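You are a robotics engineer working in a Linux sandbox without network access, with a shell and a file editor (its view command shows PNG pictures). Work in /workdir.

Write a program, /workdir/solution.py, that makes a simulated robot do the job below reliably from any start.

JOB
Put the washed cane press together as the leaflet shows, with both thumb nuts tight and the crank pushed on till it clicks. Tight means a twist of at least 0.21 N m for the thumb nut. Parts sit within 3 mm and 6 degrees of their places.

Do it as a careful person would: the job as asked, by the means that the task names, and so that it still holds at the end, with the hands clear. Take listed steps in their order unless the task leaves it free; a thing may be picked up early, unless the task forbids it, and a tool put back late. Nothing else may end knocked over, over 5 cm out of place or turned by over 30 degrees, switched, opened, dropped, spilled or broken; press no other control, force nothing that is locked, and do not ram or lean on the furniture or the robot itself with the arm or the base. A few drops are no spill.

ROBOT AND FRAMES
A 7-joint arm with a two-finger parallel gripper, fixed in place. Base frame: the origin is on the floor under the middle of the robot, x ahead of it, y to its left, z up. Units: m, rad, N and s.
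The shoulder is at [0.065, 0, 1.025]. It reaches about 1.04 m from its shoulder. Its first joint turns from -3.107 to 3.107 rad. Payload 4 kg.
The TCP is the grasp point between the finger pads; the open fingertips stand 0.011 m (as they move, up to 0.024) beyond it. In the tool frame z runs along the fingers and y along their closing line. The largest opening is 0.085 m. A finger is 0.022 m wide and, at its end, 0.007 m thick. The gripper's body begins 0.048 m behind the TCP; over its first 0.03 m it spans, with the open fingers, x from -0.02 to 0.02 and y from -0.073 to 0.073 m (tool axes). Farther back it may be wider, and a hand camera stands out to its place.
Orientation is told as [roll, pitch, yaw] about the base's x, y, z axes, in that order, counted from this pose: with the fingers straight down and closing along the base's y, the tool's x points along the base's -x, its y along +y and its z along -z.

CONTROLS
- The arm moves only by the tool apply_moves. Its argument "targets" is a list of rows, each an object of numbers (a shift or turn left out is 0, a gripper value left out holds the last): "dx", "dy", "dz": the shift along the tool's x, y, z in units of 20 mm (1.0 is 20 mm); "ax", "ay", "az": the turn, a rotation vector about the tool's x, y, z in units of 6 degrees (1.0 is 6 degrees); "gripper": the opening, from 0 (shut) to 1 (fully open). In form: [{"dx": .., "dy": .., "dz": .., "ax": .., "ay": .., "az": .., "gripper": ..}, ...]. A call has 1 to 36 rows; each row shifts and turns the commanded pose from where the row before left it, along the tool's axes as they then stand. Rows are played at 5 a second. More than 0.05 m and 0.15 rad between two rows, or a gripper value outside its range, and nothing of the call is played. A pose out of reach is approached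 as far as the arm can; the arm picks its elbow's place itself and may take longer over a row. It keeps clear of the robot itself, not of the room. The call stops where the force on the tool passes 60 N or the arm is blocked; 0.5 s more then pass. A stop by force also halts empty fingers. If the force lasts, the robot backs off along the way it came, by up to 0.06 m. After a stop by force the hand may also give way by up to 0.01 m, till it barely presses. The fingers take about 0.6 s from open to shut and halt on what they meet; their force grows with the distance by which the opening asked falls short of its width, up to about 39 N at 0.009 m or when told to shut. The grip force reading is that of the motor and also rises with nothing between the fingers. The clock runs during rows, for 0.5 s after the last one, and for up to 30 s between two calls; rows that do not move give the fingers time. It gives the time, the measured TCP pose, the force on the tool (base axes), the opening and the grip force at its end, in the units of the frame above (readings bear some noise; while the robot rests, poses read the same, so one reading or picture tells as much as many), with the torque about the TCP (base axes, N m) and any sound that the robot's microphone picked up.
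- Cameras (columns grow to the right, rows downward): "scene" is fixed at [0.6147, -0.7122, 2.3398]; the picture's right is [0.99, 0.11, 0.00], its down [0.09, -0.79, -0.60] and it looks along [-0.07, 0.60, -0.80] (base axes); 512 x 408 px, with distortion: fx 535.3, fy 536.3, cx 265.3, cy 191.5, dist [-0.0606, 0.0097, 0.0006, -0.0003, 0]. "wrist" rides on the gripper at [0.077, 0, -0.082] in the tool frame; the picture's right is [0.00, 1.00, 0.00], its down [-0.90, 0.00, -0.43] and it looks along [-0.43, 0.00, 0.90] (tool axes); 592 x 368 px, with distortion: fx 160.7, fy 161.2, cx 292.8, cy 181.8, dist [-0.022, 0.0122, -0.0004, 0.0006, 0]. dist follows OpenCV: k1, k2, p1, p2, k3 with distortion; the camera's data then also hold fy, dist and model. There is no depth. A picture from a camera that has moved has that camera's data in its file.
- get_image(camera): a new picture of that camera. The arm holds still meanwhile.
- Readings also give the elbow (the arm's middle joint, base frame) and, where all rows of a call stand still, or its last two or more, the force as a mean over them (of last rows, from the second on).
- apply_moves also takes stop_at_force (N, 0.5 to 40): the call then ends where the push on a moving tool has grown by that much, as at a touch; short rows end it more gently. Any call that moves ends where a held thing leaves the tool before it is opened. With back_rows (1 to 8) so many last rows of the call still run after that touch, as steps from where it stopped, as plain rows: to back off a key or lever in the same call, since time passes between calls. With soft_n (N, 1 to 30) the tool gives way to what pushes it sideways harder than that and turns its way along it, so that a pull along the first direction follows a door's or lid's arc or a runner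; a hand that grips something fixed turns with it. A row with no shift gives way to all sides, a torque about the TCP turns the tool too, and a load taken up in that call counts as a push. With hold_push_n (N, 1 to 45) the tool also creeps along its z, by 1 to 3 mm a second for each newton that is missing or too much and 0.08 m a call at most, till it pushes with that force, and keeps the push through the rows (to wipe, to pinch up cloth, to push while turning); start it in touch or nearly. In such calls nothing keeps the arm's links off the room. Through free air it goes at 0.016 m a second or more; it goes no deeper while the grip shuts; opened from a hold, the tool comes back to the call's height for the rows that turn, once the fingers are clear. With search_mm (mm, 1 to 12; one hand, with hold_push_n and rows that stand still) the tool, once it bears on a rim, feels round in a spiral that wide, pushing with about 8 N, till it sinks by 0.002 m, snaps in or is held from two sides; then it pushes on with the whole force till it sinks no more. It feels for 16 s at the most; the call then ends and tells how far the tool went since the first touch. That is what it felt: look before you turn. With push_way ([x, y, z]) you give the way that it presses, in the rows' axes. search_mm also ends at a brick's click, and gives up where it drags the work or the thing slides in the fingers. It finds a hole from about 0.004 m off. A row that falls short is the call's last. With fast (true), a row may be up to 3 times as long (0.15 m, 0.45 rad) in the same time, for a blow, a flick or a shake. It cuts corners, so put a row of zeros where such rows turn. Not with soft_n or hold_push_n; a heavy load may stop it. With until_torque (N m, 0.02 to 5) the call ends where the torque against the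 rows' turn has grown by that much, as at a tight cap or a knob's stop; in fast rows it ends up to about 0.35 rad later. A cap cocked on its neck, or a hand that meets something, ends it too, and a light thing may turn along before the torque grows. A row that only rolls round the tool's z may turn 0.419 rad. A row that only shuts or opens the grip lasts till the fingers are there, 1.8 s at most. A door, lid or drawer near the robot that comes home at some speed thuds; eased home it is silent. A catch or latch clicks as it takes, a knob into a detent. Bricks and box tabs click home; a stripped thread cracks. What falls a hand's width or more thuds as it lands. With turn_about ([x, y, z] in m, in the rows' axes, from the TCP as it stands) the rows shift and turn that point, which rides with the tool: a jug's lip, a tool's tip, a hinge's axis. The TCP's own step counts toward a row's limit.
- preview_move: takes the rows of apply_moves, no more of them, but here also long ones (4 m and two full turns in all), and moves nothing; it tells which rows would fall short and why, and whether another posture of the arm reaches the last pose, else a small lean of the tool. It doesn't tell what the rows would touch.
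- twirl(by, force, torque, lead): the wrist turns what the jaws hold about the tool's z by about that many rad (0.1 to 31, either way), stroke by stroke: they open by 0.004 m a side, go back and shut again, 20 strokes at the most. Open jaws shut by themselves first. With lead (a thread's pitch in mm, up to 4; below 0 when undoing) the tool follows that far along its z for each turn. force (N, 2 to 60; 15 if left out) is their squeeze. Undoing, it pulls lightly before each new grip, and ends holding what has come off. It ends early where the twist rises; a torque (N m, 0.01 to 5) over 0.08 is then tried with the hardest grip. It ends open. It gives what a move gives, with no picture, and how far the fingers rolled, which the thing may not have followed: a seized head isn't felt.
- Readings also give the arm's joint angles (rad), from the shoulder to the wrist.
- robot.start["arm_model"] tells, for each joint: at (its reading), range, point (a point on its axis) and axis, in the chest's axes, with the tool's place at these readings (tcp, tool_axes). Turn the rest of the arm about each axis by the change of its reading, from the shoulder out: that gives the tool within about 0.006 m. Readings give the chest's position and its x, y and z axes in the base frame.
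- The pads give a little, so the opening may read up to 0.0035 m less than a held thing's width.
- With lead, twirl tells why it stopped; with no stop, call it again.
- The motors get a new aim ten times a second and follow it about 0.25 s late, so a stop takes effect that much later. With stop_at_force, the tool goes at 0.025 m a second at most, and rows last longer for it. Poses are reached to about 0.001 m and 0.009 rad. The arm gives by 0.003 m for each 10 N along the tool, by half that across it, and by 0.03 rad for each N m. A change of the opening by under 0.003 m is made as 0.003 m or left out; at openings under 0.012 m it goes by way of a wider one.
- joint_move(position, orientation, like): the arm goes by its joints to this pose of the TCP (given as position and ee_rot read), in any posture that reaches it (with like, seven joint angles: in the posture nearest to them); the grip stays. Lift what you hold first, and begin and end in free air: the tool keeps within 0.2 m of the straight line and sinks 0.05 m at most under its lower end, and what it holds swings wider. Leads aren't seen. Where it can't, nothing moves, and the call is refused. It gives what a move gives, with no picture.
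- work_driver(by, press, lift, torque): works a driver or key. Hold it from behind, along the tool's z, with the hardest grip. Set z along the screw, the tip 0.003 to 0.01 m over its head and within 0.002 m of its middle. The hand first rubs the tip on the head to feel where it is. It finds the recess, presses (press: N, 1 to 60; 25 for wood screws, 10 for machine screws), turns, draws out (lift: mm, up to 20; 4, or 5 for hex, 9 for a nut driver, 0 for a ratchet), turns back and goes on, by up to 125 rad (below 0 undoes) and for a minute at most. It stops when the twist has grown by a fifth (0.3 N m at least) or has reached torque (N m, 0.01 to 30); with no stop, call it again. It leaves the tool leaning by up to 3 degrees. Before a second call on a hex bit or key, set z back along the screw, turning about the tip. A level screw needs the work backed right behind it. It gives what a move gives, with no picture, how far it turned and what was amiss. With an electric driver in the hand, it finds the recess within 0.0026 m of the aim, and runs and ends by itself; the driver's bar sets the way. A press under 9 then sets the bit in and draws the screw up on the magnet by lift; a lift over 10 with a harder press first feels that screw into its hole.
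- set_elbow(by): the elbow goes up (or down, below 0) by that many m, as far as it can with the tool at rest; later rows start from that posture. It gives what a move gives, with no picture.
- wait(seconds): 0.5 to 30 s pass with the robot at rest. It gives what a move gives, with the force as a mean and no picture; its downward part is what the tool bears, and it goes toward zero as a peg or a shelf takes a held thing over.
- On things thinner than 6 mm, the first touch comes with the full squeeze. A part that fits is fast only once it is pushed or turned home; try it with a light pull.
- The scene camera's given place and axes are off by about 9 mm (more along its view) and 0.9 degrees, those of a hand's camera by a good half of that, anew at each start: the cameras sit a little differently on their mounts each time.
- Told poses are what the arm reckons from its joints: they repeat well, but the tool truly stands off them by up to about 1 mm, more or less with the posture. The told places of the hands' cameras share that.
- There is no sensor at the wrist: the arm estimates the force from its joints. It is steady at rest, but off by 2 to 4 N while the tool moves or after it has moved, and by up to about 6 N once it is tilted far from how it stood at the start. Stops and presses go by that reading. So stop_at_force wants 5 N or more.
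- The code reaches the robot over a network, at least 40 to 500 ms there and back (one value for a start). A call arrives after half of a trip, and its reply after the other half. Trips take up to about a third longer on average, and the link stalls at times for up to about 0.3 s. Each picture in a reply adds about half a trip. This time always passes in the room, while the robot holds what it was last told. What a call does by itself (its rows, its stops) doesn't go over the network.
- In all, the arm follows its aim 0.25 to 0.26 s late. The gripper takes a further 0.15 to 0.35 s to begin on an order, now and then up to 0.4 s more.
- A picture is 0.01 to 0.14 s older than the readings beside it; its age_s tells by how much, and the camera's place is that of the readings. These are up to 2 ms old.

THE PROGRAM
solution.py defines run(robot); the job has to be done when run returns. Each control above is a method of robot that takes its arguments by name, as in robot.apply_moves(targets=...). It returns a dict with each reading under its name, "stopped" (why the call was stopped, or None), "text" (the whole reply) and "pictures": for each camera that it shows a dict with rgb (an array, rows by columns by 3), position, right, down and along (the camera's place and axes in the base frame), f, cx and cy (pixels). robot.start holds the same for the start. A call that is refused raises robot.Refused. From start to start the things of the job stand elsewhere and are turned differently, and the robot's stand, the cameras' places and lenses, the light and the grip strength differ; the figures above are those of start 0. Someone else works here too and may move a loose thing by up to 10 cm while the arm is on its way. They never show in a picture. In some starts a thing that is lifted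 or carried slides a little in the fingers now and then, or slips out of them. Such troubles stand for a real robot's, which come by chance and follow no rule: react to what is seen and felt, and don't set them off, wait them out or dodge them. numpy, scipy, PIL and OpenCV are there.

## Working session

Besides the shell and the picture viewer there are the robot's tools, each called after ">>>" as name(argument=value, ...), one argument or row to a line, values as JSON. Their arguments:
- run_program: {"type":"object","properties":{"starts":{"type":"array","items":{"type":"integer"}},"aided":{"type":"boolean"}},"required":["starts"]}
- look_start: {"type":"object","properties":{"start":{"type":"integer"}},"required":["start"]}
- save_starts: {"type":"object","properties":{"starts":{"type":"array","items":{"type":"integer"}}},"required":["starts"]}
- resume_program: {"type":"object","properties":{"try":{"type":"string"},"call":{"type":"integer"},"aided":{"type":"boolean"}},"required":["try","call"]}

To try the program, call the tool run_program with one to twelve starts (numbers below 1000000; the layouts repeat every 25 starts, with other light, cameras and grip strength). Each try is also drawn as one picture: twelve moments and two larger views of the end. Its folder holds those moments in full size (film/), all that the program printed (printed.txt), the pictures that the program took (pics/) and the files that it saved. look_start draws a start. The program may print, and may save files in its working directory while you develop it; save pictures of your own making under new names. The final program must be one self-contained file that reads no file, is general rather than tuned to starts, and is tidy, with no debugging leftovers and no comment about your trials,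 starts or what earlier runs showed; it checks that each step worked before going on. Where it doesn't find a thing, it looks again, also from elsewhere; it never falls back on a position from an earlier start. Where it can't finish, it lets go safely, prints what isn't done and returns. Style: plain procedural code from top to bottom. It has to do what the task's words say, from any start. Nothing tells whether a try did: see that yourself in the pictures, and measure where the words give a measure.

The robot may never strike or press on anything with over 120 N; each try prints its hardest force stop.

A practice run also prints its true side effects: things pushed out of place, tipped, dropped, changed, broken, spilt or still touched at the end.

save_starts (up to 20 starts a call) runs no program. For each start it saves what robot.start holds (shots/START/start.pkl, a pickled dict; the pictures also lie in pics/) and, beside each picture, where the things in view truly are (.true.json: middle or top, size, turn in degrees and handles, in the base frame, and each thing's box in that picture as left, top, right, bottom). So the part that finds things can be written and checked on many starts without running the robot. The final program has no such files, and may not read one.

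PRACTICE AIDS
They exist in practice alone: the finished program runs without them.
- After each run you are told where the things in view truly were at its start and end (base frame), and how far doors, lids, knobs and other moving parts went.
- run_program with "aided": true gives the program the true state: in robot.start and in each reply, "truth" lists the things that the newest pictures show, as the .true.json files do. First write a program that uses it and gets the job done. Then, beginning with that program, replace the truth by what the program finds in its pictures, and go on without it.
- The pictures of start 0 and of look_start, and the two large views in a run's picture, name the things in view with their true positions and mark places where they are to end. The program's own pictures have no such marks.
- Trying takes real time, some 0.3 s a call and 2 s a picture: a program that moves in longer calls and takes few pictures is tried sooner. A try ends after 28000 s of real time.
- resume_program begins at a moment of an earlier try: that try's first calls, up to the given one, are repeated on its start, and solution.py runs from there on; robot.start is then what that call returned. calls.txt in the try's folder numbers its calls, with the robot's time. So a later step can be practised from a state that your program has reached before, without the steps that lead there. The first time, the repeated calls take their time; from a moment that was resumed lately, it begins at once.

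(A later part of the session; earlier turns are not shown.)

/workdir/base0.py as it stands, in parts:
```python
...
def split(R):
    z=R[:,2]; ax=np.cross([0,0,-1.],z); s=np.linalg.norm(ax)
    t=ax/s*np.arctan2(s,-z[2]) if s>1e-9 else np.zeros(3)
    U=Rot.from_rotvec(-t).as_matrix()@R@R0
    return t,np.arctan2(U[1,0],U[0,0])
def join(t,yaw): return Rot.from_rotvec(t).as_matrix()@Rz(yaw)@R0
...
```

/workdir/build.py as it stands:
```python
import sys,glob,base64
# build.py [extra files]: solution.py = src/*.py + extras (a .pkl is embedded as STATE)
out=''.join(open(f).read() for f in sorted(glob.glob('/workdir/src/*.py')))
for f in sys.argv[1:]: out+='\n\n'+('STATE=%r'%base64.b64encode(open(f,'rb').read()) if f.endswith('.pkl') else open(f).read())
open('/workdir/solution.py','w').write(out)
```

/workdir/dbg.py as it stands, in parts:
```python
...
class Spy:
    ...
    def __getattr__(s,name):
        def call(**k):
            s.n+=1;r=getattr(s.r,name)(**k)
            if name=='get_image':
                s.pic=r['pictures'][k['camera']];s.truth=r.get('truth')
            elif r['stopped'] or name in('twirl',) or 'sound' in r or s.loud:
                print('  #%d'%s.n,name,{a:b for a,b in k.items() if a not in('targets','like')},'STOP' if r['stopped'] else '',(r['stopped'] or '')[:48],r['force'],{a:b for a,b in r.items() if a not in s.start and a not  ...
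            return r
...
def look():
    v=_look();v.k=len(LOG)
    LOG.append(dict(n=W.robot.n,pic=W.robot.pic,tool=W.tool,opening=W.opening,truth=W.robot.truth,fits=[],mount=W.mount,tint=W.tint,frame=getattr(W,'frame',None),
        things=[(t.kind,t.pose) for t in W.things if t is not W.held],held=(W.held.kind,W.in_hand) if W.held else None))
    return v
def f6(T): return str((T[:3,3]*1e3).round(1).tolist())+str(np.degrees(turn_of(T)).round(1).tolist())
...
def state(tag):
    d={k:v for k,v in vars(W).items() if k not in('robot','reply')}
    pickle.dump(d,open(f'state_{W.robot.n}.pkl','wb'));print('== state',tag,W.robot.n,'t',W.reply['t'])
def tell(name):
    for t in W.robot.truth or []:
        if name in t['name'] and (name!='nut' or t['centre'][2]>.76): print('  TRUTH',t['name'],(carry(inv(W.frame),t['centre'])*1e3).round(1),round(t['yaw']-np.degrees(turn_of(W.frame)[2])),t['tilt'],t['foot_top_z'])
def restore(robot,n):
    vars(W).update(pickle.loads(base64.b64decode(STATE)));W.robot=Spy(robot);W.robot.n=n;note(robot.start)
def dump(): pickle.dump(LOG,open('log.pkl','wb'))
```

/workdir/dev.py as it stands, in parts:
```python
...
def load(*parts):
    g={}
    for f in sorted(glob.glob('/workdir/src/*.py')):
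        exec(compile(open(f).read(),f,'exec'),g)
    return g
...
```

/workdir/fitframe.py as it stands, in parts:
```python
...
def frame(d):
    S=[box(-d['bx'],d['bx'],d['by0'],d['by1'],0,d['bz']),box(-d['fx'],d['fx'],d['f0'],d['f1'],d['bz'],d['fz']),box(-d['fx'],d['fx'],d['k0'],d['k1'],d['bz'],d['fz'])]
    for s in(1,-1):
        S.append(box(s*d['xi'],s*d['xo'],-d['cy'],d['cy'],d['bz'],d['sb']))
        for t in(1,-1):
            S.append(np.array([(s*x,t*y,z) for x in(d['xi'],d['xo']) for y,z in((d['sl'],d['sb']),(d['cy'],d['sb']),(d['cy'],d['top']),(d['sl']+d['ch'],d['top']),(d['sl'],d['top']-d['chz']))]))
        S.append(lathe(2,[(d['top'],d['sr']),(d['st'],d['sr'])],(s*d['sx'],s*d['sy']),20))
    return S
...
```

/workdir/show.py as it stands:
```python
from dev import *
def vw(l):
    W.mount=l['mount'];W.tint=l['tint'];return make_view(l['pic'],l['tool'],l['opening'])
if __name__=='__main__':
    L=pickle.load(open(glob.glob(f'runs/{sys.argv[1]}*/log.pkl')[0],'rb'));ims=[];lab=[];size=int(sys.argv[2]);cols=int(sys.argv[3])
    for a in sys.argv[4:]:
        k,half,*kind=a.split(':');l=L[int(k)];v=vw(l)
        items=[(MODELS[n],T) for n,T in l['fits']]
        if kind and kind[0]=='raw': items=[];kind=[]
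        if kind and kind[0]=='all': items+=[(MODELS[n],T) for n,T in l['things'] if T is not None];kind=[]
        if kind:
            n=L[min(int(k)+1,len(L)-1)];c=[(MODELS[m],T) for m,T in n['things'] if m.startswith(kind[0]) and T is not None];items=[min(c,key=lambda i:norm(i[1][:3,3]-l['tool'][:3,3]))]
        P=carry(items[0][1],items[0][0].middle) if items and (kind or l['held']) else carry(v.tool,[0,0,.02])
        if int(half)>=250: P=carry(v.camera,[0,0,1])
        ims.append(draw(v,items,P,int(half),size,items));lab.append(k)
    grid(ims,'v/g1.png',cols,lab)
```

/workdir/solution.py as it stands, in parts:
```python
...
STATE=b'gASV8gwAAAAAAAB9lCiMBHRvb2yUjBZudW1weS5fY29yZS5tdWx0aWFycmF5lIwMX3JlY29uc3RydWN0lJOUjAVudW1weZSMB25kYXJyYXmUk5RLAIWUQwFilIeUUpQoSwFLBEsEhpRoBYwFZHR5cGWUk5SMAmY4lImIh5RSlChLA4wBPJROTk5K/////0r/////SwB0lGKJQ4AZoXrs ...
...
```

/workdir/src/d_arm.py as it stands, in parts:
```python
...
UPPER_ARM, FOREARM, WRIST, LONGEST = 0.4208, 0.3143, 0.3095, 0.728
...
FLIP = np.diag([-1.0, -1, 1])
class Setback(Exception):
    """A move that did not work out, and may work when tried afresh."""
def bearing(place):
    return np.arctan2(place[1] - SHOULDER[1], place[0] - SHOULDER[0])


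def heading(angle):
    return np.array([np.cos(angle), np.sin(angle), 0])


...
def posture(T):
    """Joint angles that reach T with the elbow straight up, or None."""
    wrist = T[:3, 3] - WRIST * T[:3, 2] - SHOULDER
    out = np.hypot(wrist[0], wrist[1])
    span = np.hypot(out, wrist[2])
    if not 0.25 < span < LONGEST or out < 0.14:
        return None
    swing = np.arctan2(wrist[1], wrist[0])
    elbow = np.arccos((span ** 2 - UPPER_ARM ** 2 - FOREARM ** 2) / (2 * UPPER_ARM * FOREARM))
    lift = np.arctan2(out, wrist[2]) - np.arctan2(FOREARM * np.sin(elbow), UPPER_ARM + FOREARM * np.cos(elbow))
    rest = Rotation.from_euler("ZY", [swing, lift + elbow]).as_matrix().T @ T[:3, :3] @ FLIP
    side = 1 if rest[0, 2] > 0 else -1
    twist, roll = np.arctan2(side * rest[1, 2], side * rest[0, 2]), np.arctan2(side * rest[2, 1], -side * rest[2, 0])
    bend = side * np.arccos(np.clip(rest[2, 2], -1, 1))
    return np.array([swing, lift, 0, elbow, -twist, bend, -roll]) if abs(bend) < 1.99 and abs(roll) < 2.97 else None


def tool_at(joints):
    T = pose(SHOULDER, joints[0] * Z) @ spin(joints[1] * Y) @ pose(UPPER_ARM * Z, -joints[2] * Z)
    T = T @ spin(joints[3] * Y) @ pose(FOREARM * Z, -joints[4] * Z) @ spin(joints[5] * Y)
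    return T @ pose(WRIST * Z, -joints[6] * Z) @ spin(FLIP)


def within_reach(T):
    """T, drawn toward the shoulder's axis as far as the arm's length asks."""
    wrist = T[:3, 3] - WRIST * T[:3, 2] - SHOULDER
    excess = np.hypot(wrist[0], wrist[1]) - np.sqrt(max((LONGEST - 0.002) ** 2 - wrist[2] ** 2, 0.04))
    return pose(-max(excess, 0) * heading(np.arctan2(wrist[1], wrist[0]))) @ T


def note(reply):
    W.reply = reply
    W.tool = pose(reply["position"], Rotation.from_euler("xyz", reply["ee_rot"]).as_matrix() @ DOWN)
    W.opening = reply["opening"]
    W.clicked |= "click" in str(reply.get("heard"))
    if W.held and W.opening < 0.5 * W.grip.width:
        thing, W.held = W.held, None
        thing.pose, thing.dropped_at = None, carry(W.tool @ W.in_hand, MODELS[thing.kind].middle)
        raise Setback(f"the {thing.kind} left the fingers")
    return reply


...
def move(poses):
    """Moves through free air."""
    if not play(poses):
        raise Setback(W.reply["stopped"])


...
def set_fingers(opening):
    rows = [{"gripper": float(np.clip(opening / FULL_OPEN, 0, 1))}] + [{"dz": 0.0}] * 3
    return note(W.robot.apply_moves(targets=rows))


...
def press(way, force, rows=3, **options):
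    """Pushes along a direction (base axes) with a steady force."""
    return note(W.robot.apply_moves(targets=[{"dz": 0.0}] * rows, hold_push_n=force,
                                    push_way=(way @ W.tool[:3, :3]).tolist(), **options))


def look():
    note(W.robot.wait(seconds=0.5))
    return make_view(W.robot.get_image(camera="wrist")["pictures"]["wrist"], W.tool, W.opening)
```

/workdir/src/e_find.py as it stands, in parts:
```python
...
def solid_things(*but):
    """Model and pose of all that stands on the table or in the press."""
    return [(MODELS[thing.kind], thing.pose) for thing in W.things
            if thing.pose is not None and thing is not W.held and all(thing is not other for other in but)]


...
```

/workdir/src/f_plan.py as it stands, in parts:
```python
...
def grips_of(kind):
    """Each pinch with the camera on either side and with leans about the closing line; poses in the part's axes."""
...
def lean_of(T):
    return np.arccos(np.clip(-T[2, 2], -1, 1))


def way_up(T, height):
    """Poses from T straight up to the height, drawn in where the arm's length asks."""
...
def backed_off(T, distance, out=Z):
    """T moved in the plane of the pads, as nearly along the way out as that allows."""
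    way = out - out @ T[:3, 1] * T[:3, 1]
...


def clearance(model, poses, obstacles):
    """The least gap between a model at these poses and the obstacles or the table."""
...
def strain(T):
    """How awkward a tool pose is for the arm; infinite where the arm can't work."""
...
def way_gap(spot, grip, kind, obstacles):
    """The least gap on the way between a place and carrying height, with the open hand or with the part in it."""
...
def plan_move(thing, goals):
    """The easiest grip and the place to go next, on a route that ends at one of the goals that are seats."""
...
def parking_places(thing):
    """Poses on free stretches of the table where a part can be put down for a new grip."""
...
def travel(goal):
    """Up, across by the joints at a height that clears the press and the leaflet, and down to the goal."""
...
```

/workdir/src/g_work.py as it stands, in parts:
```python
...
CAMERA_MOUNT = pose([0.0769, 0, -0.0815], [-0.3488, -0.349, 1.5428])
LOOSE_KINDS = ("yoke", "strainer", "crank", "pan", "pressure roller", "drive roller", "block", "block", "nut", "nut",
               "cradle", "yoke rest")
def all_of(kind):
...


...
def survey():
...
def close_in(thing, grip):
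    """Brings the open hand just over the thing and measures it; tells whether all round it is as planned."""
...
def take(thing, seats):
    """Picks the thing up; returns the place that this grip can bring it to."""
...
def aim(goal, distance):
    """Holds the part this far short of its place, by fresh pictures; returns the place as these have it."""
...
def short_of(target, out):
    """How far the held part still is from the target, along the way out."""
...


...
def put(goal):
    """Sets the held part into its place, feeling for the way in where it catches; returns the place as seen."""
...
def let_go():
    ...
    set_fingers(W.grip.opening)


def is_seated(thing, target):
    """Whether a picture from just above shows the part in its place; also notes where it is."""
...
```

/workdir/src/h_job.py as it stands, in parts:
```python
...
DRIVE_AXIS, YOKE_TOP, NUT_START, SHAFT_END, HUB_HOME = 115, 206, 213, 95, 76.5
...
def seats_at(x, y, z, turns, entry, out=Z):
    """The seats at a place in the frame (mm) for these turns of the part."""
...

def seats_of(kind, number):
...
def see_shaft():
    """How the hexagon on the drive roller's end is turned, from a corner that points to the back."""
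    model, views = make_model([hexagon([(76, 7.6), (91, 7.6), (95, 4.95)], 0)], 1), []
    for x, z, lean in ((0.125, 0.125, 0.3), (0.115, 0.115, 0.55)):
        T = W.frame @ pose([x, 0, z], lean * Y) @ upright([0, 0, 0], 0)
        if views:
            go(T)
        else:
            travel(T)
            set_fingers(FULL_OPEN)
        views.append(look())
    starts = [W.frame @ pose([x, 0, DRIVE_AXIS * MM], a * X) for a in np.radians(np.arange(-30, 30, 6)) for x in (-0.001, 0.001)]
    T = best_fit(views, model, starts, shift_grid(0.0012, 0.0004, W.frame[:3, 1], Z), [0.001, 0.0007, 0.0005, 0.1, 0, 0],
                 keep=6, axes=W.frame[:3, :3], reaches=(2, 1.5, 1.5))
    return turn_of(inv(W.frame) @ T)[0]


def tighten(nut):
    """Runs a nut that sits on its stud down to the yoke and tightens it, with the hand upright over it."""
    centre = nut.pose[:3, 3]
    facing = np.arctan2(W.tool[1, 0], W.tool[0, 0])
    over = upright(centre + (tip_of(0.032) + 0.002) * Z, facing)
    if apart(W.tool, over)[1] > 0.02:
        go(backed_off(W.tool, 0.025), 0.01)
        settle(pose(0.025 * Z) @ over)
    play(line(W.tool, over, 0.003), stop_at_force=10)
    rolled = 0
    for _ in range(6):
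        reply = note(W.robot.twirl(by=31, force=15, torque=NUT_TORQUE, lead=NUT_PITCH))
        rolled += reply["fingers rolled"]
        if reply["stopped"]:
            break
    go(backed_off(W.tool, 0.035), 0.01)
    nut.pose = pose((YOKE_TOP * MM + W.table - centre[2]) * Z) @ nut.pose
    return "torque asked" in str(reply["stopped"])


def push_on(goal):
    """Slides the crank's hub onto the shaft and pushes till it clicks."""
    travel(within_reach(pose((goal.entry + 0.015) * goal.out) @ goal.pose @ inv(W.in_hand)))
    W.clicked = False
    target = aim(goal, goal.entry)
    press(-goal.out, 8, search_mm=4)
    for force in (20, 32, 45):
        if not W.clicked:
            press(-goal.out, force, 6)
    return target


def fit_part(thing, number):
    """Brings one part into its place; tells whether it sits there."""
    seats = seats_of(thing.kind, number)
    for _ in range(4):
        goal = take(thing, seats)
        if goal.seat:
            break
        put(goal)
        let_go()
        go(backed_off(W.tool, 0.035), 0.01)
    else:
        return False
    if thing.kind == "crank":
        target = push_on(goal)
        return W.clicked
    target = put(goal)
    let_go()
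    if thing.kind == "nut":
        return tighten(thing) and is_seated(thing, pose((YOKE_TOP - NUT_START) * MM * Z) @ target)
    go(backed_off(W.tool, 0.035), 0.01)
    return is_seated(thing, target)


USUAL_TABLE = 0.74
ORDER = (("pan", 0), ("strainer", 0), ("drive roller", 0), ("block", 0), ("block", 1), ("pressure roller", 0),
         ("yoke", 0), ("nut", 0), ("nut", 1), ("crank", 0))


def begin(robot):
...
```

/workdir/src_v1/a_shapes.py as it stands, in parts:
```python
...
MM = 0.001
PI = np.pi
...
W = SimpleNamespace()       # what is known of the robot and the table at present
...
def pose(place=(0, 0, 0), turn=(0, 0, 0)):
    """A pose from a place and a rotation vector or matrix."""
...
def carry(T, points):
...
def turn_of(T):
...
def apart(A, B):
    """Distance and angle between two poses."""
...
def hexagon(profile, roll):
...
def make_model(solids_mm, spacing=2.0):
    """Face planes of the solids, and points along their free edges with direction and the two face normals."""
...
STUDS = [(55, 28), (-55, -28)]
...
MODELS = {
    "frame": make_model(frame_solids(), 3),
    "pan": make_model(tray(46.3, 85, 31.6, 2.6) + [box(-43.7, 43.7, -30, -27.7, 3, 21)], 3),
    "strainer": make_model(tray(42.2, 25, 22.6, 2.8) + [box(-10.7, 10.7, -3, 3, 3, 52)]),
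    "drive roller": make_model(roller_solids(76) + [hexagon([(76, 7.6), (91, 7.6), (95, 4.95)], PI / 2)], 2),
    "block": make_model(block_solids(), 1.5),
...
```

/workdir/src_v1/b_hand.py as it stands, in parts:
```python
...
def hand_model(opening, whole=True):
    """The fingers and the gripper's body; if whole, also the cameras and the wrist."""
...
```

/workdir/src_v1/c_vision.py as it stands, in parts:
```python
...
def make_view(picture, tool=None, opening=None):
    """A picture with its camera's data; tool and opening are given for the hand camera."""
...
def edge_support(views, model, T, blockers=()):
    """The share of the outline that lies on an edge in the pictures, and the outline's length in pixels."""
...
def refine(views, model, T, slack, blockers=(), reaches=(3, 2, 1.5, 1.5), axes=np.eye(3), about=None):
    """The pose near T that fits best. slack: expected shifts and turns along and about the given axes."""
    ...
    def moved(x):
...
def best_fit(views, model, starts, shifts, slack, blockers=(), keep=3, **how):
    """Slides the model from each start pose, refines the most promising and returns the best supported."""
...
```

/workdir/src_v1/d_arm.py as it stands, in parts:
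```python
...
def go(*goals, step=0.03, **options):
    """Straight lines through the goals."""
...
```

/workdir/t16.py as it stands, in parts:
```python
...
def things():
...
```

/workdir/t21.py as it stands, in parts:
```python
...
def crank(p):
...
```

```bash
cd /workdir; cat > t24.py <<'E'
from dev import *
S=pickle.load(open('runs/013_start1/state_375.pkl','rb'));vars(W).update(S)
for t in W.things: t.fixed=t.kind not in('crank','cradle','yoke rest');t.dropped_at=None
print([(t.kind,t.pose is not None) for t in W.things])
for t,st in zip([t for t in W.things if t.kind=='nut'],STUDS): t.pose=W.frame@pose(np.array([*st,206])*MM)
W.things.insert(1,SimpleNamespace(kind='leaflet',pose=pose([.854,.389,W.table],np.radians(-58)*Z),fixed=True,dropped_at=None))
S0=pickle.load(open(sorted(glob.glob('runs/010_start1/state_*.pkl'),key=lambda f:int(f.split('_')[-1][:-4]))[0],'rb'))
W.known_table=np.vstack([carry(t.pose,MODELS[t.kind].corners)[:,:2] for t in S0['things'] if t.pose is not None]);W.clicked=False
pickle.dump(dict(vars(W)),open('v/s375.pkl','wb'))
c=all_of('crank')[0]
seats=seats_at(HUB_HOME,0,DRIVE_AXIS,[(PI/6+k*PI/3)*X for k in(-1,0,1)],21,X)
t0=time.time();p=plan_move(c,seats);print(p,time.time()-t0)
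for i in range(2):
    t0=time.time();pp=parking_places(c);p=plan_move(c,seats) or plan_move(c,seats+pp);print(len(pp),time.time()-t0,p[0].point,np.degrees(lean_of(p[0].pose)),p[0].pose[:3,0].round(2),p[1].seat,p[1].pose[:3,3].round(3),np.degrees(turn_of(inv(W.frame)@p[1].pose)).round())
    print(posture(p[1].pose@p[0].pose).round(2),way_gap(p[1],p[0],'crank',solid_things(c)))
    if p[1].seat: break
    c.pose=p[1].pose
E
python t24.py
```

```text
[('frame', True), ('yoke', True), ('strainer', True), ('crank', True), ('pan', True), ('pressure roller', True), ('drive roller', True), ('block', True), ('block', True), ('nut', True), ('nut', True), ('cradle', False), ('yoke rest', True)]
None 1.5514061450958252
24 13.062556743621826 [0.007 0.    0.   ] 0.0 [ 1. -0.  0.] False [0.528 0.04  0.753] [ 0. -0. 75.]
[ 0.09  0.76  0.    1.75 -0.    0.63  0.43] 0.004500000000000058
24 1.1231505870819092 [0.005 0.    0.   ] 17.999999999999986 [ 0.95  0.   -0.31] True [0.584 0.335 0.855] [30. -0. -0.]
[ 0.3   0.73  0.    1.59 -0.87  0.7  -0.35] 0.00355037814304816
```

```bash
cd /workdir; python - <<'E'
s=open('dbg.py').read()
s=s.replace("or 'sound' in r or s.loud:","or 'heard' in r or 'hold_push_n' in k or s.loud:")
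s=s.replace("if a not in('targets','like')}","if a not in('targets','like','push_way')}")
s+='''
_plan=plan_move
def plan_move(thing,goals):
    r=_plan(thing,goals)
    print('  plan',thing.kind,None if r is None else ((r[0].point*1e3).round().tolist(),'lean %.0f/%.0f'%(np.degrees(lean_of(thing.pose@r[0].pose)),np.degrees(lean_of(r[1].pose@r[0].pose))),r[1].seat,f6(inv(W.frame)@r[1].pose)));return r
_shaft=see_shaft
def see_shaft():
    r=_shaft();print('  shaft roll %.1f'%np.degrees(r));return r
'''
open('dbg.py','w').write(s)
E
cat > ex11.py <<'E'
def run(robot):
  try:
    restore(robot,375)
    h=all_of('crank')[0];seats=seats_of('crank',0)
    for _ in range(3):
        goal=take(h,seats);tell('crank');state('taken')
        if goal.seat: break
        put(goal);let_go();go(backed_off(W.tool,.035),.01)
    travel(within_reach(pose((goal.entry + 0.015) * goal.out) @ goal.pose @ inv(W.in_hand)))
    target=aim(goal,goal.entry);look();tell('crank');state('aimed')
    def where(): print('  at',f6(inv(W.frame)@W.tool@W.in_hand),(W.reply['force']@W.frame[:3,:3]).round(1))
    where();press(-goal.out,8,search_mm=4);where();look();tell('crank');tell('drive');state('searched')
    for force in (15,25,35,45):
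        if not W.clicked: press(-goal.out,force,6);where()
    look();tell('crank');tell('drive');state('pushed')
    press(-goal.out,1,6);where()
    let_go();look();tell('crank');go(W.tool@pose(-.04*Z),.01);look();tell('crank');robot.wait(seconds=3);look();tell('crank')
  finally: dump()
E
python build.py v/s375.pkl dbg.py ex11.py
```

```text
(no output)
```

>>> resume_program(
  try="013_start1",
  call=375,
  aided=true,
)

```text
start 1: the program crashed; ended at 920 s after 9 calls; force stops 0; side effects: none; picture: runs/015_start1/film.png
truly, at the start (base frame, m): juice pan middle [0.281, 0.4, 0.756], turned 114.0 degrees; pulp strainer middle [0.408, 0.521, 0.766], turned -178.0 degrees; drive roller middle [0.599, 0.192, 0.773], turned 88.0 degrees; bearing block middle [0.569, 0.039, 0.758], turned -158.0 degrees; bearing block middle [0.48, 0.146, 0.758], turned -130.0 degrees; pressure roller middle [0.673, 0.25, 0.773], turned 39.0 degrees; top yoke middle [0.274, 0.692, 0.771], turned -72.0 degrees; thumb nut middle [0.159, 0.587, 0.749], turned -44.0 degrees; thumb nut middle [0.236, 0.558, 0.749], turned -118.0 degrees; press crank middle [0.727, 0.036, 0.753], turned 74.0 degrees
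truly, at the end (base frame, m): juice pan middle [0.511, 0.368, 0.768], turned -45.0 degrees; pulp strainer middle [0.471, 0.33, 0.782], turned 135.0 degrees; drive roller middle [0.54, 0.378, 0.855], turned 45.0 degrees; bearing block middle [0.57, 0.35, 0.881], turned -45.0 degrees; pressure roller middle [0.53, 0.389, 0.908], turned -142.0 degrees; top yoke middle [0.53, 0.389, 0.945], turned 136.0 degrees; thumb nut middle [0.589, 0.37, 0.955], turned -105.0 degrees; thumb nut middle [0.472, 0.408, 0.955], turned -175.0 degrees; press crank middle [0.727, 0.036, 0.753], turned 74.0 degrees; roller cradle middle [0.631, 0.226, 0.749], turned -60.0 degrees; leaflet middle [0.854, 0.389, 0.873], turned -58.0 degrees
  shaft roll 27.3
  plan crank None
  plan crank ([7.0, 0.0, 0.0], 'lean 0/0', False, '[245.1, -247.8, 12.9][0.0, -0.0, 75.1]')
Traceback (most recent call last):
  File "solution.py", line 1341, in run
    goal=take(h,seats);tell('crank');state('taken')
  File "solution.py", line 1094, in take
    if close_in(thing, grip):
       ~~~~~~~~^^^^^^^^^^^^^
  File "solution.py", line 1064, in close_in
    travel(backed_off(thing.pose @ grip.pose, 0.1))
    ~~~~~~^^^^^^^^^^^^^^^^^^^^^^^^^^^^^^^^^^^^^^^^^
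  File "solution.py", line 903, in travel
    raise Setback("there is no free way across")
<run_path>.Setback: there is no free way across
```

```bash
cd /workdir; cat runs/015_start1/printed.txt | cut -c1-250 | head -40
```

```text
  shaft roll 27.3
  plan crank None
  plan crank ([7.0, 0.0, 0.0], 'lean 0/0', False, '[245.1, -247.8, 12.9][0.0, -0.0, 75.1]')
Traceback (most recent call last):
  File "solution.py", line 1341, in run
    goal=take(h,seats);tell('crank');state('taken')
  File "solution.py", line 1094, in take
    if close_in(thing, grip):
       ~~~~~~~~^^^^^^^^^^^^^
  File "solution.py", line 1064, in close_in
    travel(backed_off(thing.pose @ grip.pose, 0.1))
    ~~~~~~^^^^^^^^^^^^^^^^^^^^^^^^^^^^^^^^^^^^^^^^^
  File "solution.py", line 903, in travel
    raise Setback("there is no free way across")
<run_path>.Setback: there is no free way across
```

```bash
cd /workdir; cat > t25.py <<'E'
from show import *
vars(W).update(pickle.load(open('v/s375.pkl','rb')))
L=pickle.load(open('runs/015_start1/log.pkl','rb'));W.tool=L[-1]['tool'];W.opening=.085
c=all_of('crank')[0];g=[g for g in grips_of('crank') if lean_of(g.pose)<.01 and g.pose[0,0]>0][0];goal=backed_off(c.pose@g.pose,.1)
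model=hand_model(.085,False);tall=[(MODELS['leaflet'],all_of('leaflet')[0].pose)]
for height in W.table+np.arange(.27,.5,.03):
    up,down=way_up(W.tool,height),way_up(goal,height);s,e=posture(up[-1]),posture(down[-1])
    if s is None or e is None: print(height,s,e);continue
    A=[tool_at(q) for q in np.linspace(s,e,15)]
    print(height,min(carry(T,model.corners)[:,2].min() for T in A)-W.table,clearance(model,A,tall),s.round(2),e.round(2))
V=[vw(l) for l in L];m=make_model([hexagon([(76, 7.6), (91, 7.6), (95, 4.95)], 0)], 1)
for a in range(18,42,2):
    T=W.frame@pose([0,0,.115],np.radians(a)*X);T=refine(V,m,T,[.001,.0007,.0005,0,0,0],axes=W.frame[:3,:3],reaches=(2,1.5,1.5));print(a,f"{edge_support(V,m,T)[0]:.3f}",[f"{edge_support([v],m,T)[0]:.3f}" for v in V],((inv(W.frame)@T)[:3,3]*1e3).round(1))
E
python t25.py
```

```text
1.0098861882692614 0.24402698451710692 0.03 [ 0.28  1.08  0.    0.32 -0.51  1.97 -1.22] [ 0.01  0.8   0.    0.77  0.    1.57 -0.3 ]
1.0398861882692614 None [ 1.36483215e-02  8.01804235e-01  0.00000000e+00  6.67778600e-01
  8.71823481e-19  1.67200982e+00 -2.95454077e-01]
1.0698861882692614 None [ 1.36483215e-02  8.21866810e-01  0.00000000e+00  5.31234617e-01
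  8.88328150e-19  1.78849123e+00 -2.95454077e-01]
1.0998861882692614 None [ 1.36483215e-02  8.71269804e-01  0.00000000e+00  3.30222355e-01
  9.30068098e-19  1.94010049e+00 -2.95454077e-01]
1.1298861882692615 None None
1.1598861882692615 None None
1.1898861882692615 None None
1.2198861882692615 None None
18 0.460 ['0.509', '0.408'] [ 1.00e-01 -5.00e-01  1.15e+02]
20 0.482 ['0.550', '0.414'] [ 1.00e-01 -6.00e-01  1.15e+02]
22 0.521 ['0.595', '0.447'] [ 1.00e-01 -7.00e-01  1.15e+02]
24 0.548 ['0.616', '0.479'] [ 1.00e-01 -7.00e-01  1.15e+02]
26 0.576 ['0.635', '0.516'] [  0.2  -0.6 115. ]
28 0.592 ['0.640', '0.543'] [  0.2  -0.6 115. ]
30 0.600 ['0.646', '0.553'] [  0.2  -0.6 115. ]
32 0.590 ['0.625', '0.552'] [  0.2  -0.5 115. ]
34 0.576 ['0.611', '0.540'] [  0.2  -0.5 115. ]
36 0.560 ['0.590', '0.528'] [ 1.00e-01 -4.00e-01  1.15e+02]
38 0.527 ['0.570', '0.481'] [ 1.00e-01 -5.00e-01  1.15e+02]
40 0.507 ['0.552', '0.461'] [ 1.00e-01 -5.00e-01  1.15e+02]
```

```bash
cd /workdir; python - <<'E'
p='/workdir/src/d_arm.py';s=open(p).read()
a=s.index('def within_reach');b=s.index('def note(')
s=s[:a]+'''def within_reach(T):
    """T, drawn toward the shoulder's axis as far as the arm's length and the wrist's bend ask."""
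    inward = -heading(bearing(T[:3, 3] - WRIST * T[:3, 2]))
    drawn = T.copy()
    for _ in range(70):
        if posture(drawn) is not None:
            return drawn
        drawn[:3, 3] += 0.004 * inward
    return T


'''+s[b:]
s=s.replace('''    rest = Rotation.from_euler("ZY", [swing, lift + elbow]).as_matrix().T @ T[:3, :3] @ FLIP
''','''    ahead, cos, sin = heading(swing), np.cos(lift + elbow), np.sin(lift + elbow)
    rest = np.array([cos * ahead - sin * Z, [-ahead[1], ahead[0], 0], sin * ahead + cos * Z]) @ T[:3, :3] @ FLIP
''')
open(p,'w').write(s)
p='/workdir/src/h_job.py';s=open(p).read()
a=s.index('    starts = [W.frame @ pose([x, 0, DRIVE');b=s.index('def tighten')
s=s[:a]+'''    rolls = np.radians(np.arange(-30, 30, 2))
    fits = [refine(views, model, W.frame @ pose(DRIVE_AXIS * MM * Z, roll * X), [0.001, 0.0007, 0.0005, 0, 0, 0],
                   reaches=(2, 1.5, 1.5), axes=W.frame[:3, :3]) for roll in rolls]
    support = np.array([edge_support(views, model, T)[0] for T in fits])
    return np.angle(np.exp(6j * rolls) @ (support - support.min()) ** 4) / 6


'''+s[b:]
open(p,'w').write(s)
E
python t25.py | head -8; python build.py v/s375.pkl dbg.py ex11.py
```

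```text
1.0098861882692614 0.24410415303670308 0.03 [ 0.28  1.09  0.    0.31 -0.52  1.98 -1.22] [ 0.01  0.8   0.    0.77 -0.    1.57 -0.3 ]
1.0398861882692614 0.2727249339540463 0.03 [ 0.28  1.01  0.    0.37 -0.52  1.99 -1.23] [ 0.01  0.8   0.    0.67 -0.    1.67 -0.3 ]
1.0698861882692614 0.30142986449237763 0.03 [ 0.28  0.93  0.    0.45 -0.52  1.99 -1.23] [ 0.01  0.82  0.    0.53 -0.    1.79 -0.3 ]
1.0998861882692614 0.3312007963259953 0.03 [ 0.28  0.82  0.    0.58 -0.52  1.98 -1.22] [ 0.01  0.87  0.    0.33 -0.    1.94 -0.3 ]
1.1298861882692615 0.3615137336127654 0.03 [ 0.28  0.73  0.    0.66 -0.52  1.98 -1.23] [ 0.01  0.82  0.    0.33 -0.    1.99 -0.3 ]
1.1598861882692615 0.39152189333150855 0.03 [ 0.28  0.62  0.    0.76 -0.52  1.99 -1.23] [ 0.01  0.71  0.    0.45 -0.    1.98 -0.3 ]
1.1898861882692615 0.4216557825055649 0.03 [ 0.28  0.49  0.    0.9  -0.52  1.99 -1.23] [ 0.01  0.59  0.    0.57 -0.    1.98 -0.3 ]
1.2198861882692615 0.452445578399723 0.03 [ 0.28  0.3   0.    1.08 -0.52  1.99 -1.23] [ 0.01  0.46  0.    0.69 -0.    1.99 -0.3 ]
```

>>> resume_program(
  try="013_start1",
  call=375,
  aided=true,
)

```text
start 1: the program ran to its end; ended at 985 s after 59 calls; force stops 0; side effects: none; picture: runs/016_start1/film.png
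truly, at the start (base frame, m): juice pan middle [0.281, 0.4, 0.756], turned 114.0 degrees; pulp strainer middle [0.408, 0.521, 0.766], turned -178.0 degrees; drive roller middle [0.599, 0.192, 0.773], turned 88.0 degrees; bearing block middle [0.569, 0.039, 0.758], turned -158.0 degrees; bearing block middle [0.48, 0.146, 0.758], turned -130.0 degrees; pressure roller middle [0.673, 0.25, 0.773], turned 39.0 degrees; top yoke middle [0.274, 0.692, 0.771], turned -72.0 degrees; thumb nut middle [0.159, 0.587, 0.749], turned -44.0 degrees; thumb nut middle [0.236, 0.558, 0.749], turned -118.0 degrees; press crank middle [0.727, 0.036, 0.753], turned 74.0 degrees
truly, at the end (base frame, m): juice pan middle [0.511, 0.368, 0.768], turned -45.0 degrees; pulp strainer middle [0.471, 0.33, 0.782], turned 135.0 degrees; drive roller middle [0.539, 0.379, 0.855], turned -135.0 degrees; bearing block middle [0.569, 0.35, 0.881], turned -45.0 degrees; pressure roller middle [0.53, 0.39, 0.908], turned -135.0 degrees; top yoke middle [0.53, 0.389, 0.945], turned 136.0 degrees; thumb nut middle [0.589, 0.37, 0.955], turned -105.0 degrees; thumb nut middle [0.472, 0.408, 0.955], turned -175.0 degrees; press crank middle [0.62, 0.301, 0.814], turned 45.0 degrees; roller cradle middle [0.631, 0.226, 0.749], turned -60.0 degrees; leaflet middle [0.854, 0.389, 0.873], turned -58.0 degrees
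  shaft roll 30.0
  plan crank ([5.0, 0.0, 0.0], 'lean 18/35', True, '[76.5, 0.0, 115.0][30.0, -0.0, -0.0]')
  held[4] crank 0.57 moved [-0.1, 0.1, -0.0][0.1, 0.1, 0.1] open 26.0 [1.8, 1.0, -1.0]
  TRUTH press crank [ 388.6 -110.    53.1] 119 90 [0.779, 0.806]
== state taken 400 t 943.3
  held[5] crank 0.62 moved [-0.1, 0.1, 0.3][0.0, 0.3, 0.1] open 26.0 [0.1, 0.0, -2.0]
  frame[5] [-1.2, -0.2, 0.3][-0.0, 0.0, -0.0]
  held[6] crank 0.63 moved [-0.1, 0.0, -0.1][0.1, -0.1, 0.0] open 26.0 [0.4, -0.2, -1.2]
  frame[6] [-1.2, -0.3, 0.3][-0.0, 0.0, -0.0]
  TRUTH press crank [145.1  35.3 135.1] 90 90 [0.837, 0.914]
== state aimed 415 t 959.8
  at [97.1, -0.9, 114.8][29.9, 0.0, 0.1] [-0.   0.6 -1.9]
  #416 apply_moves {'hold_push_n': 8, 'search_mm': 4} STOP stopped in row 3: it sank and bears again, or is [1.6, -1.4, -3.0] {'the tool went since the first touch': [-0.0016, 0.0018, -0.0001], 'heard': 'snap'}
  at [76.3, -0.9, 114.8][29.7, -0.8, -0.7] [ 2.1  0.1 -3. ]
  TRUTH press crank [125.3  35.3 135.1] 90 90 [0.837, 0.913]
  TRUTH drive roller [ 12.3  -0.2 115.1] -90 90 [0.831, 0.879]
== state searched 418 t 963.9
  #419 apply_moves {'hold_push_n': 15}   [9.9, -10.0, -3.1] {}
  at [76.1, -0.9, 114.9][30.1, -1.9, -1.3] [14.1 -0.1 -3.1]
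  #420 apply_moves {'hold_push_n': 25}   [17.8, -15.7, -6.3] {}
  at [74.5, -0.8, 114.9][30.4, -3.0, -1.9] [23.7  1.5 -6.3]
  #421 apply_moves {'hold_push_n': 35}   [24.8, -21.4, -7.3] {}
  at [71.2, -0.6, 115.3][30.5, -3.9, -2.7] [32.7  2.4 -7.3]
  #422 apply_moves {'hold_push_n': 45} STOP stopped in row 6: the arm was blocked (hand on s [1.6, -1.7, -3.1] {'stops so far': 1}
  at [71.2, -0.4, 114.7][30.9, -6.2, -4.1] [ 2.3 -0.1 -3.1]
  TRUTH press crank [125.3  35.3 135.1] 90 90 [0.837, 0.912]
  TRUTH drive roller [ 12.3  -0.2 115.1] -90 90 [0.831, 0.879]
== state pushed 424 t 972.8
  #425 apply_moves {'hold_push_n': 1}   [0.6, -0.3, -3.0] {'stops so far': 1}
  at [71.3, -0.5, 114.7][30.9, -6.1, -3.8] [ 0.6  0.2 -3. ]
  TRUTH press crank [125.4   1.4  74.1] 90 90 [0.759, 0.869]
  TRUTH press crank [125.4   1.4  74.1] 90 90 [0.759, 0.869]
  TRUTH press crank [125.4   1.4  74.1] 90 90 [0.759, 0.869]
```

```bash
cd /workdir; cat runs/016_start1/printed.txt | cut -c1-250 | head -30
```

```text
  shaft roll 30.0
  plan crank ([5.0, 0.0, 0.0], 'lean 18/35', True, '[76.5, 0.0, 115.0][30.0, -0.0, -0.0]')
  held[4] crank 0.57 moved [-0.1, 0.1, -0.0][0.1, 0.1, 0.1] open 26.0 [1.8, 1.0, -1.0]
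  TRUTH press crank [ 388.6 -110.    53.1] 119 90 [0.779, 0.806]
== state taken 400 t 943.3
  held[5] crank 0.62 moved [-0.1, 0.1, 0.3][0.0, 0.3, 0.1] open 26.0 [0.1, 0.0, -2.0]
  frame[5] [-1.2, -0.2, 0.3][-0.0, 0.0, -0.0]
  held[6] crank 0.63 moved [-0.1, 0.0, -0.1][0.1, -0.1, 0.0] open 26.0 [0.4, -0.2, -1.2]
  frame[6] [-1.2, -0.3, 0.3][-0.0, 0.0, -0.0]
  TRUTH press crank [145.1  35.3 135.1] 90 90 [0.837, 0.914]
== state aimed 415 t 959.8
  at [97.1, -0.9, 114.8][29.9, 0.0, 0.1] [-0.   0.6 -1.9]
  #416 apply_moves {'hold_push_n': 8, 'search_mm': 4} STOP stopped in row 3: it sank and bears again, or is [1.6, -1.4, -3.0] {'the tool went since the first touch': [-0.0016, 0.0018, -0.0001], 'heard': 'snap'}
  at [76.3, -0.9, 114.8][29.7, -0.8, -0.7] [ 2.1  0.1 -3. ]
  TRUTH press crank [125.3  35.3 135.1] 90 90 [0.837, 0.913]
  TRUTH drive roller [ 12.3  -0.2 115.1] -90 90 [0.831, 0.879]
== state searched 418 t 963.9
  #419 apply_moves {'hold_push_n': 15}   [9.9, -10.0, -3.1] {}
  at [76.1, -0.9, 114.9][30.1, -1.9, -1.3] [14.1 -0.1 -3.1]
  #420 apply_moves {'hold_push_n': 25}   [17.8, -15.7, -6.3] {}
  at [74.5, -0.8, 114.9][30.4, -3.0, -1.9] [23.7  1.5 -6.3]
  #421 apply_moves {'hold_push_n': 35}   [24.8, -21.4, -7.3] {}
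  at [71.2, -0.6, 115.3][30.5, -3.9, -2.7] [32.7  2.4 -7.3]
  #422 apply_moves {'hold_push_n': 45} STOP stopped in row 6: the arm was blocked (hand on s [1.6, -1.7, -3.1] {'stops so far': 1}
  at [71.2, -0.4, 114.7][30.9, -6.2, -4.1] [ 2.3 -0.1 -3.1]
  TRUTH press crank [125.3  35.3 135.1] 90 90 [0.837, 0.912]
  TRUTH drive roller [ 12.3  -0.2 115.1] -90 90 [0.831, 0.879]
== state pushed 424 t 972.8
  #425 apply_moves {'hold_push_n': 1}   [0.6, -0.3, -3.0] {'stops so far': 1}
  at [71.3, -0.5, 114.7][30.9, -6.1, -3.8] [ 0.6  0.2 -3. ]
```

```bash
cd /workdir; python - <<'E'
p='/workdir/src/d_arm.py';s=open(p).read()
s=s.replace('''    W.clicked |= "click" in str(reply.get("heard"))
''','''    W.clicked |= any(sound in str(reply.get("heard")) for sound in ("click", "snap"))
''')
s=s.replace('''    return make_view(W.robot.get_image(camera="wrist")["pictures"]["wrist"], W.tool, W.opening)''','''    return make_view(note(W.robot.get_image(camera="wrist"))["pictures"]["wrist"], W.tool, W.opening)''')
open(p,'w').write(s)
p='/workdir/src/h_job.py';s=open(p).read()
a=s.index('def push_on');
s=s[:a]+'''def push_on(goal):
    """Slides the crank's hub onto the shaft and pushes till it clicks; returns its place as seen."""
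    travel(within_reach(pose((goal.entry + 0.015) * goal.out) @ goal.pose @ inv(W.in_hand)))
    W.clicked = False
    for _ in range(3):
        target = aim(goal, goal.entry)
        press(-goal.out, 8, search_mm=4)
        if short_of(target, goal.out) < 0.011:
            for force in (14, 20, 26):
                if not W.clicked:
                    press(-goal.out, force, 5)
            press(-goal.out, 1, 5)
            return target
        go(pose((goal.entry - short_of(target, goal.out)) * goal.out) @ W.tool, 0.005)
    raise Setback("the crank doesn't go onto the shaft")


def see_crank(crank, target):
    """Where the crank has swung to on its shaft; tells how far its hub stands off the target."""
    view, model, out = look(), MODELS["crank"], target[:3, 0]
    blockers = solid_things(crank)
    starts = [W.frame @ pose((inv(W.frame) @ target)[:3, 3], a * X) for a in np.radians(np.arange(-180, 180, 3))]
    crank.pose = best_fit([view], model, starts, np.outer(np.arange(-0.002, 0.012, 0.001), out),
                          [0.003, 0.0005, 0.0005, 0.05, 0.005, 0.005], blockers, axes=W.frame[:3, :3], about=target[:3, 3])
    return (crank.pose[:3, 3] - target[:3, 3]) @ out if edge_support([view], model, crank.pose, blockers)[0] > 0.25 else np.inf


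def fit_part(thing, number):
    """Brings one part into its place; tells whether it sits there."""
    seats = seats_of(thing.kind, number)
    for _ in range(4):
        goal = take(thing, seats)
        if goal.seat:
            break
        put(goal)
        let_go()
        go(backed_off(W.tool, 0.035), 0.01)
    else:
        return False
    if thing.kind == "crank":
        target = push_on(goal)
        let_go()
        go(W.tool @ pose(-0.04 * Z), 0.01)
        return see_crank(thing, target) < 0.002 and W.clicked
    target = put(goal)
    let_go()
    if thing.kind == "nut":
        return tighten(thing) and is_seated(thing, pose((YOKE_TOP - NUT_START) * MM * Z) @ target)
    go(backed_off(W.tool, 0.035), 0.01)
    return is_seated(thing, target)


def set_down():
    """Puts the held part on a free stretch of the table, as it lies in the fingers."""
    grip = SimpleNamespace(**{**vars(W.grip), "pose": inv(W.in_hand)})
    for spot in sorted(parking_places(W.held), key=lambda spot: strain(spot.pose @ grip.pose))[:12]:
        if strain(spot.pose @ grip.pose) < np.inf and way_gap(spot, grip, W.held.kind, solid_things()) > 0:
            put(spot)
            let_go()
            return


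def recover():
    """After a setback: leaves the hand empty, open and above everything."""
    for _ in range(3):
        try:
            if W.held:
                set_down()
            elif W.grip and W.opening < W.grip.opening - 0.003:
                set_fingers(W.grip.opening)
            move(way_up(backed_off(W.tool, 0.02), W.table + 0.3))
            return
        except (Setback, W.robot.Refused) as trouble:
            print("Setback:", trouble)


def do_step(kind, number):
    """One step of the leaflet, tried afresh after a setback; tells whether it is done."""
    thing = min((thing for thing in all_of(kind) if not thing.fixed), key=lambda thing: thing.pose is None)
    for _ in range(6):
        try:
            if fit_part(thing, number):
                thing.fixed = True
                return True
            print(f"Setback: the {kind} doesn't sit in its place")
        except (Setback, W.robot.Refused) as trouble:
            print("Setback:", trouble)
            recover()
    return False


USUAL_TABLE = 0.74
STEPS = (("pan", 0), ("strainer", 0), ("drive roller", 0), ("block", 0), ("block", 1), ("pressure roller", 0),
         ("yoke", 0), ("nut", 0), ("nut", 1), ("crank", 0))


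def run(robot):
    W.robot, W.mount, W.tint, W.table = robot, CAMERA_MOUNT, None, USUAL_TABLE
    W.held, W.grip, W.clicked = None, None, False
    W.things = [SimpleNamespace(kind=kind, pose=None, fixed=kind not in LOOSE_KINDS, dropped_at=None)
                for kind in ("frame", "leaflet") + LOOSE_KINDS]
    note(robot.start)
    left = list(STEPS)
    try:
        survey()
        while left and do_step(*left[0]):
            left.pop(0)
    except (Setback, robot.Refused) as trouble:
        print("Setback:", trouble)
    recover()
    print("Not done: " + ", ".join(kind for kind, _ in left) if left else "The press is put together.")
'''
open(p,'w').write(s)
E
cat > dbg.py <<'E'
import pickle,copy,base64
np.set_printoptions(suppress=True)
LOG=[];OUT=[]
NAME={'yoke':'top yoke','strainer':'pulp strainer','crank':'press crank','pan':'juice pan','block':'bearing block','nut':'thumb nut','cradle':'roller cradle'}
def say(*a): OUT.append(' '.join(map(str,a)))
_print=print
def print(*a): say('!!',*a);_print(*a)
class Spy:
    def __init__(s,r): s.r=r;s.start=r.start;s.Refused=r.Refused;s.n=0;s.truth=None;s.loud=False
    def __getattr__(s,name):
        def call(**k):
            s.n+=1;r=getattr(s.r,name)(**k)
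            if name=='get_image':
                s.pic=r['pictures'][k['camera']];s.truth=r.get('truth')
            if r['stopped'] or name in('twirl',) or 'heard' in r or 'hold_push_n' in k or s.loud:
                say('  #%d'%s.n,name,{a:b for a,b in k.items() if a not in('targets','like','push_way','position','orientation')},(r['stopped'] or '')[:70],r['force'],{a:b for a,b in r.items() if a not in s.start and a not in('truth','mean force') and not a.startswith(('joints allow','stopped in'))})
            return r
        return call
def wrap(name):
    def deco(f):
        old=globals()[name];globals()[name]=lambda *a,**k:f(old,*a,**k)
    return deco
@wrap('look')
def _(old):
    v=old();v.k=len(LOG)
    LOG.append(dict(n=W.robot.n,pic=W.robot.pic,tool=W.tool,opening=W.opening,truth=W.robot.truth,fits=[],mount=W.mount,tint=W.tint,frame=getattr(W,'frame',None),
        things=[(t.kind,t.pose) for t in W.things if t is not W.held],held=(W.held.kind,W.in_hand) if W.held else None))
    return v
def f6(T): return str((T[:3,3]*1e3).round(1).tolist())+str(np.degrees(turn_of(T)).round(1).tolist())
def err(kind,T):
    ts=[t for t in W.robot.truth or [] if t['name']==NAME.get(kind,kind)]
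    if not ts or T is None: return '-'
    c=carry(T,MODELS[kind].middle);t=min(ts,key=lambda t:norm(t['centre']-c))
    return 'err%s tilt %s'%(((c-t['centre'])@W.frame[:3,:3]*1e3).round(1).tolist(),t['tilt'])
@wrap('see_held')
def _(old,view):
    before=W.in_hand;r=old(view);LOG[view.k]['fits'].append((W.held.kind,view.tool@W.in_hand));m=MODELS[W.held.kind].middle
    say('  held[%d] #%d %.2f moved'%(view.k,W.robot.n,r),((carry(W.in_hand,m)-carry(before,m))*1e3).round(1).tolist(),np.degrees(turn_of(W.in_hand@inv(before))).round(1).tolist(),'open %.1f'%(W.opening*1e3),err(W.held.kind,view.tool@W.in_hand));return r
@wrap('see_frame')
def _(old,view):
    r=old(view);LOG[view.k]['fits'].append(('frame',r))
    if apart(r,W.frame)[0]>.0015: say('  frame[%d]'%view.k,f6(inv(W.frame)@r))
    return r
@wrap('plan_move')
def _(old,thing,goals):
    r=old(thing,goals)
    say('  plan',thing.kind,None if r is None else ((r[0].point*1e3).round().tolist(),r[0].closing.round(1).tolist(),'lean %.0f/%.0f'%(np.degrees(lean_of(thing.pose@r[0].pose)),np.degrees(lean_of(r[1].pose@r[0].pose))),r[1].seat,f6(inv(W.frame)@r[1].pose)));return r
@wrap('see_shaft')
def _(old):
    r=old();say('  shaft roll %.1f'%np.degrees(r));return r
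@wrap('search')
def _(old,views,things,near=None):
    old(views,things,near);say('  search',[getattr(v,'k',None) for v in views],near is not None,[(t.kind,round(t.score,2)) for t in things])
@wrap('close_in')
def _(old,thing,grip):
    k=len(LOG);r=old(thing,grip);say('  close_in[%d..%d]'%(k,len(LOG)-1),r,err(thing.kind,thing.pose));return r
@wrap('has_moved')
def _(old,view,thing):
    r=old(view,thing)
    if r: say('  moved[%d]'%view.k,thing.kind,err(thing.kind,thing.pose))
    return r
@wrap('put')
def _(old,goal):
    r=old(goal);say('  put',f6(inv(r)@W.tool@W.in_hand));return r
@wrap('is_seated')
def _(old,thing,target):
    r=old(thing,target);LOG[-1]['fits'].append((thing.kind,thing.pose));v=make_view(W.robot.pic,W.tool,W.opening)
    say('  seated[%d]'%(len(LOG)-1),r,'%.2f'%edge_support([v],MODELS[thing.kind],thing.pose,solid_things(thing))[0],f6(inv(target)@thing.pose),err(thing.kind,thing.pose));return r
@wrap('see_crank')
def _(old,thing,target):
    r=old(thing,target);LOG[-1]['fits'].append((thing.kind,thing.pose));say('  crank[%d] %.1f'%(len(LOG)-1,r*1e3),f6(inv(W.frame)@thing.pose),err(thing.kind,thing.pose));return r
@wrap('do_step')
def _(old,kind,number):
    state(kind);return old(kind,number)
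def state(tag):
    d={k:v for k,v in vars(W).items() if k not in('robot','reply')}
    pickle.dump(d,open(f'state_{W.robot.n}.pkl','wb'));say('==',tag,W.robot.n,'t',W.reply['t'])
def tell(name):
    for t in W.robot.truth or []:
        if name in t['name']: say('  TRUTH',t['name'],(carry(inv(W.frame),t['centre'])*1e3).round(1),round(t['yaw']-np.degrees(turn_of(W.frame)[2])),t['tilt'],t['foot_top_z'])
def restore(robot,n):
    vars(W).update(pickle.loads(base64.b64decode(STATE)));W.robot=Spy(robot);W.robot.n=n;note(robot.start)
def dump(): pickle.dump(LOG,open('log.pkl','wb'));open('log.txt','w').write('\n'.join(OUT)+'\n')
@wrap('run')
def _(old,robot):
    try: old(Spy(robot))
    finally: dump()
E
python build.py dbg.py
```

```text
(no output)
```

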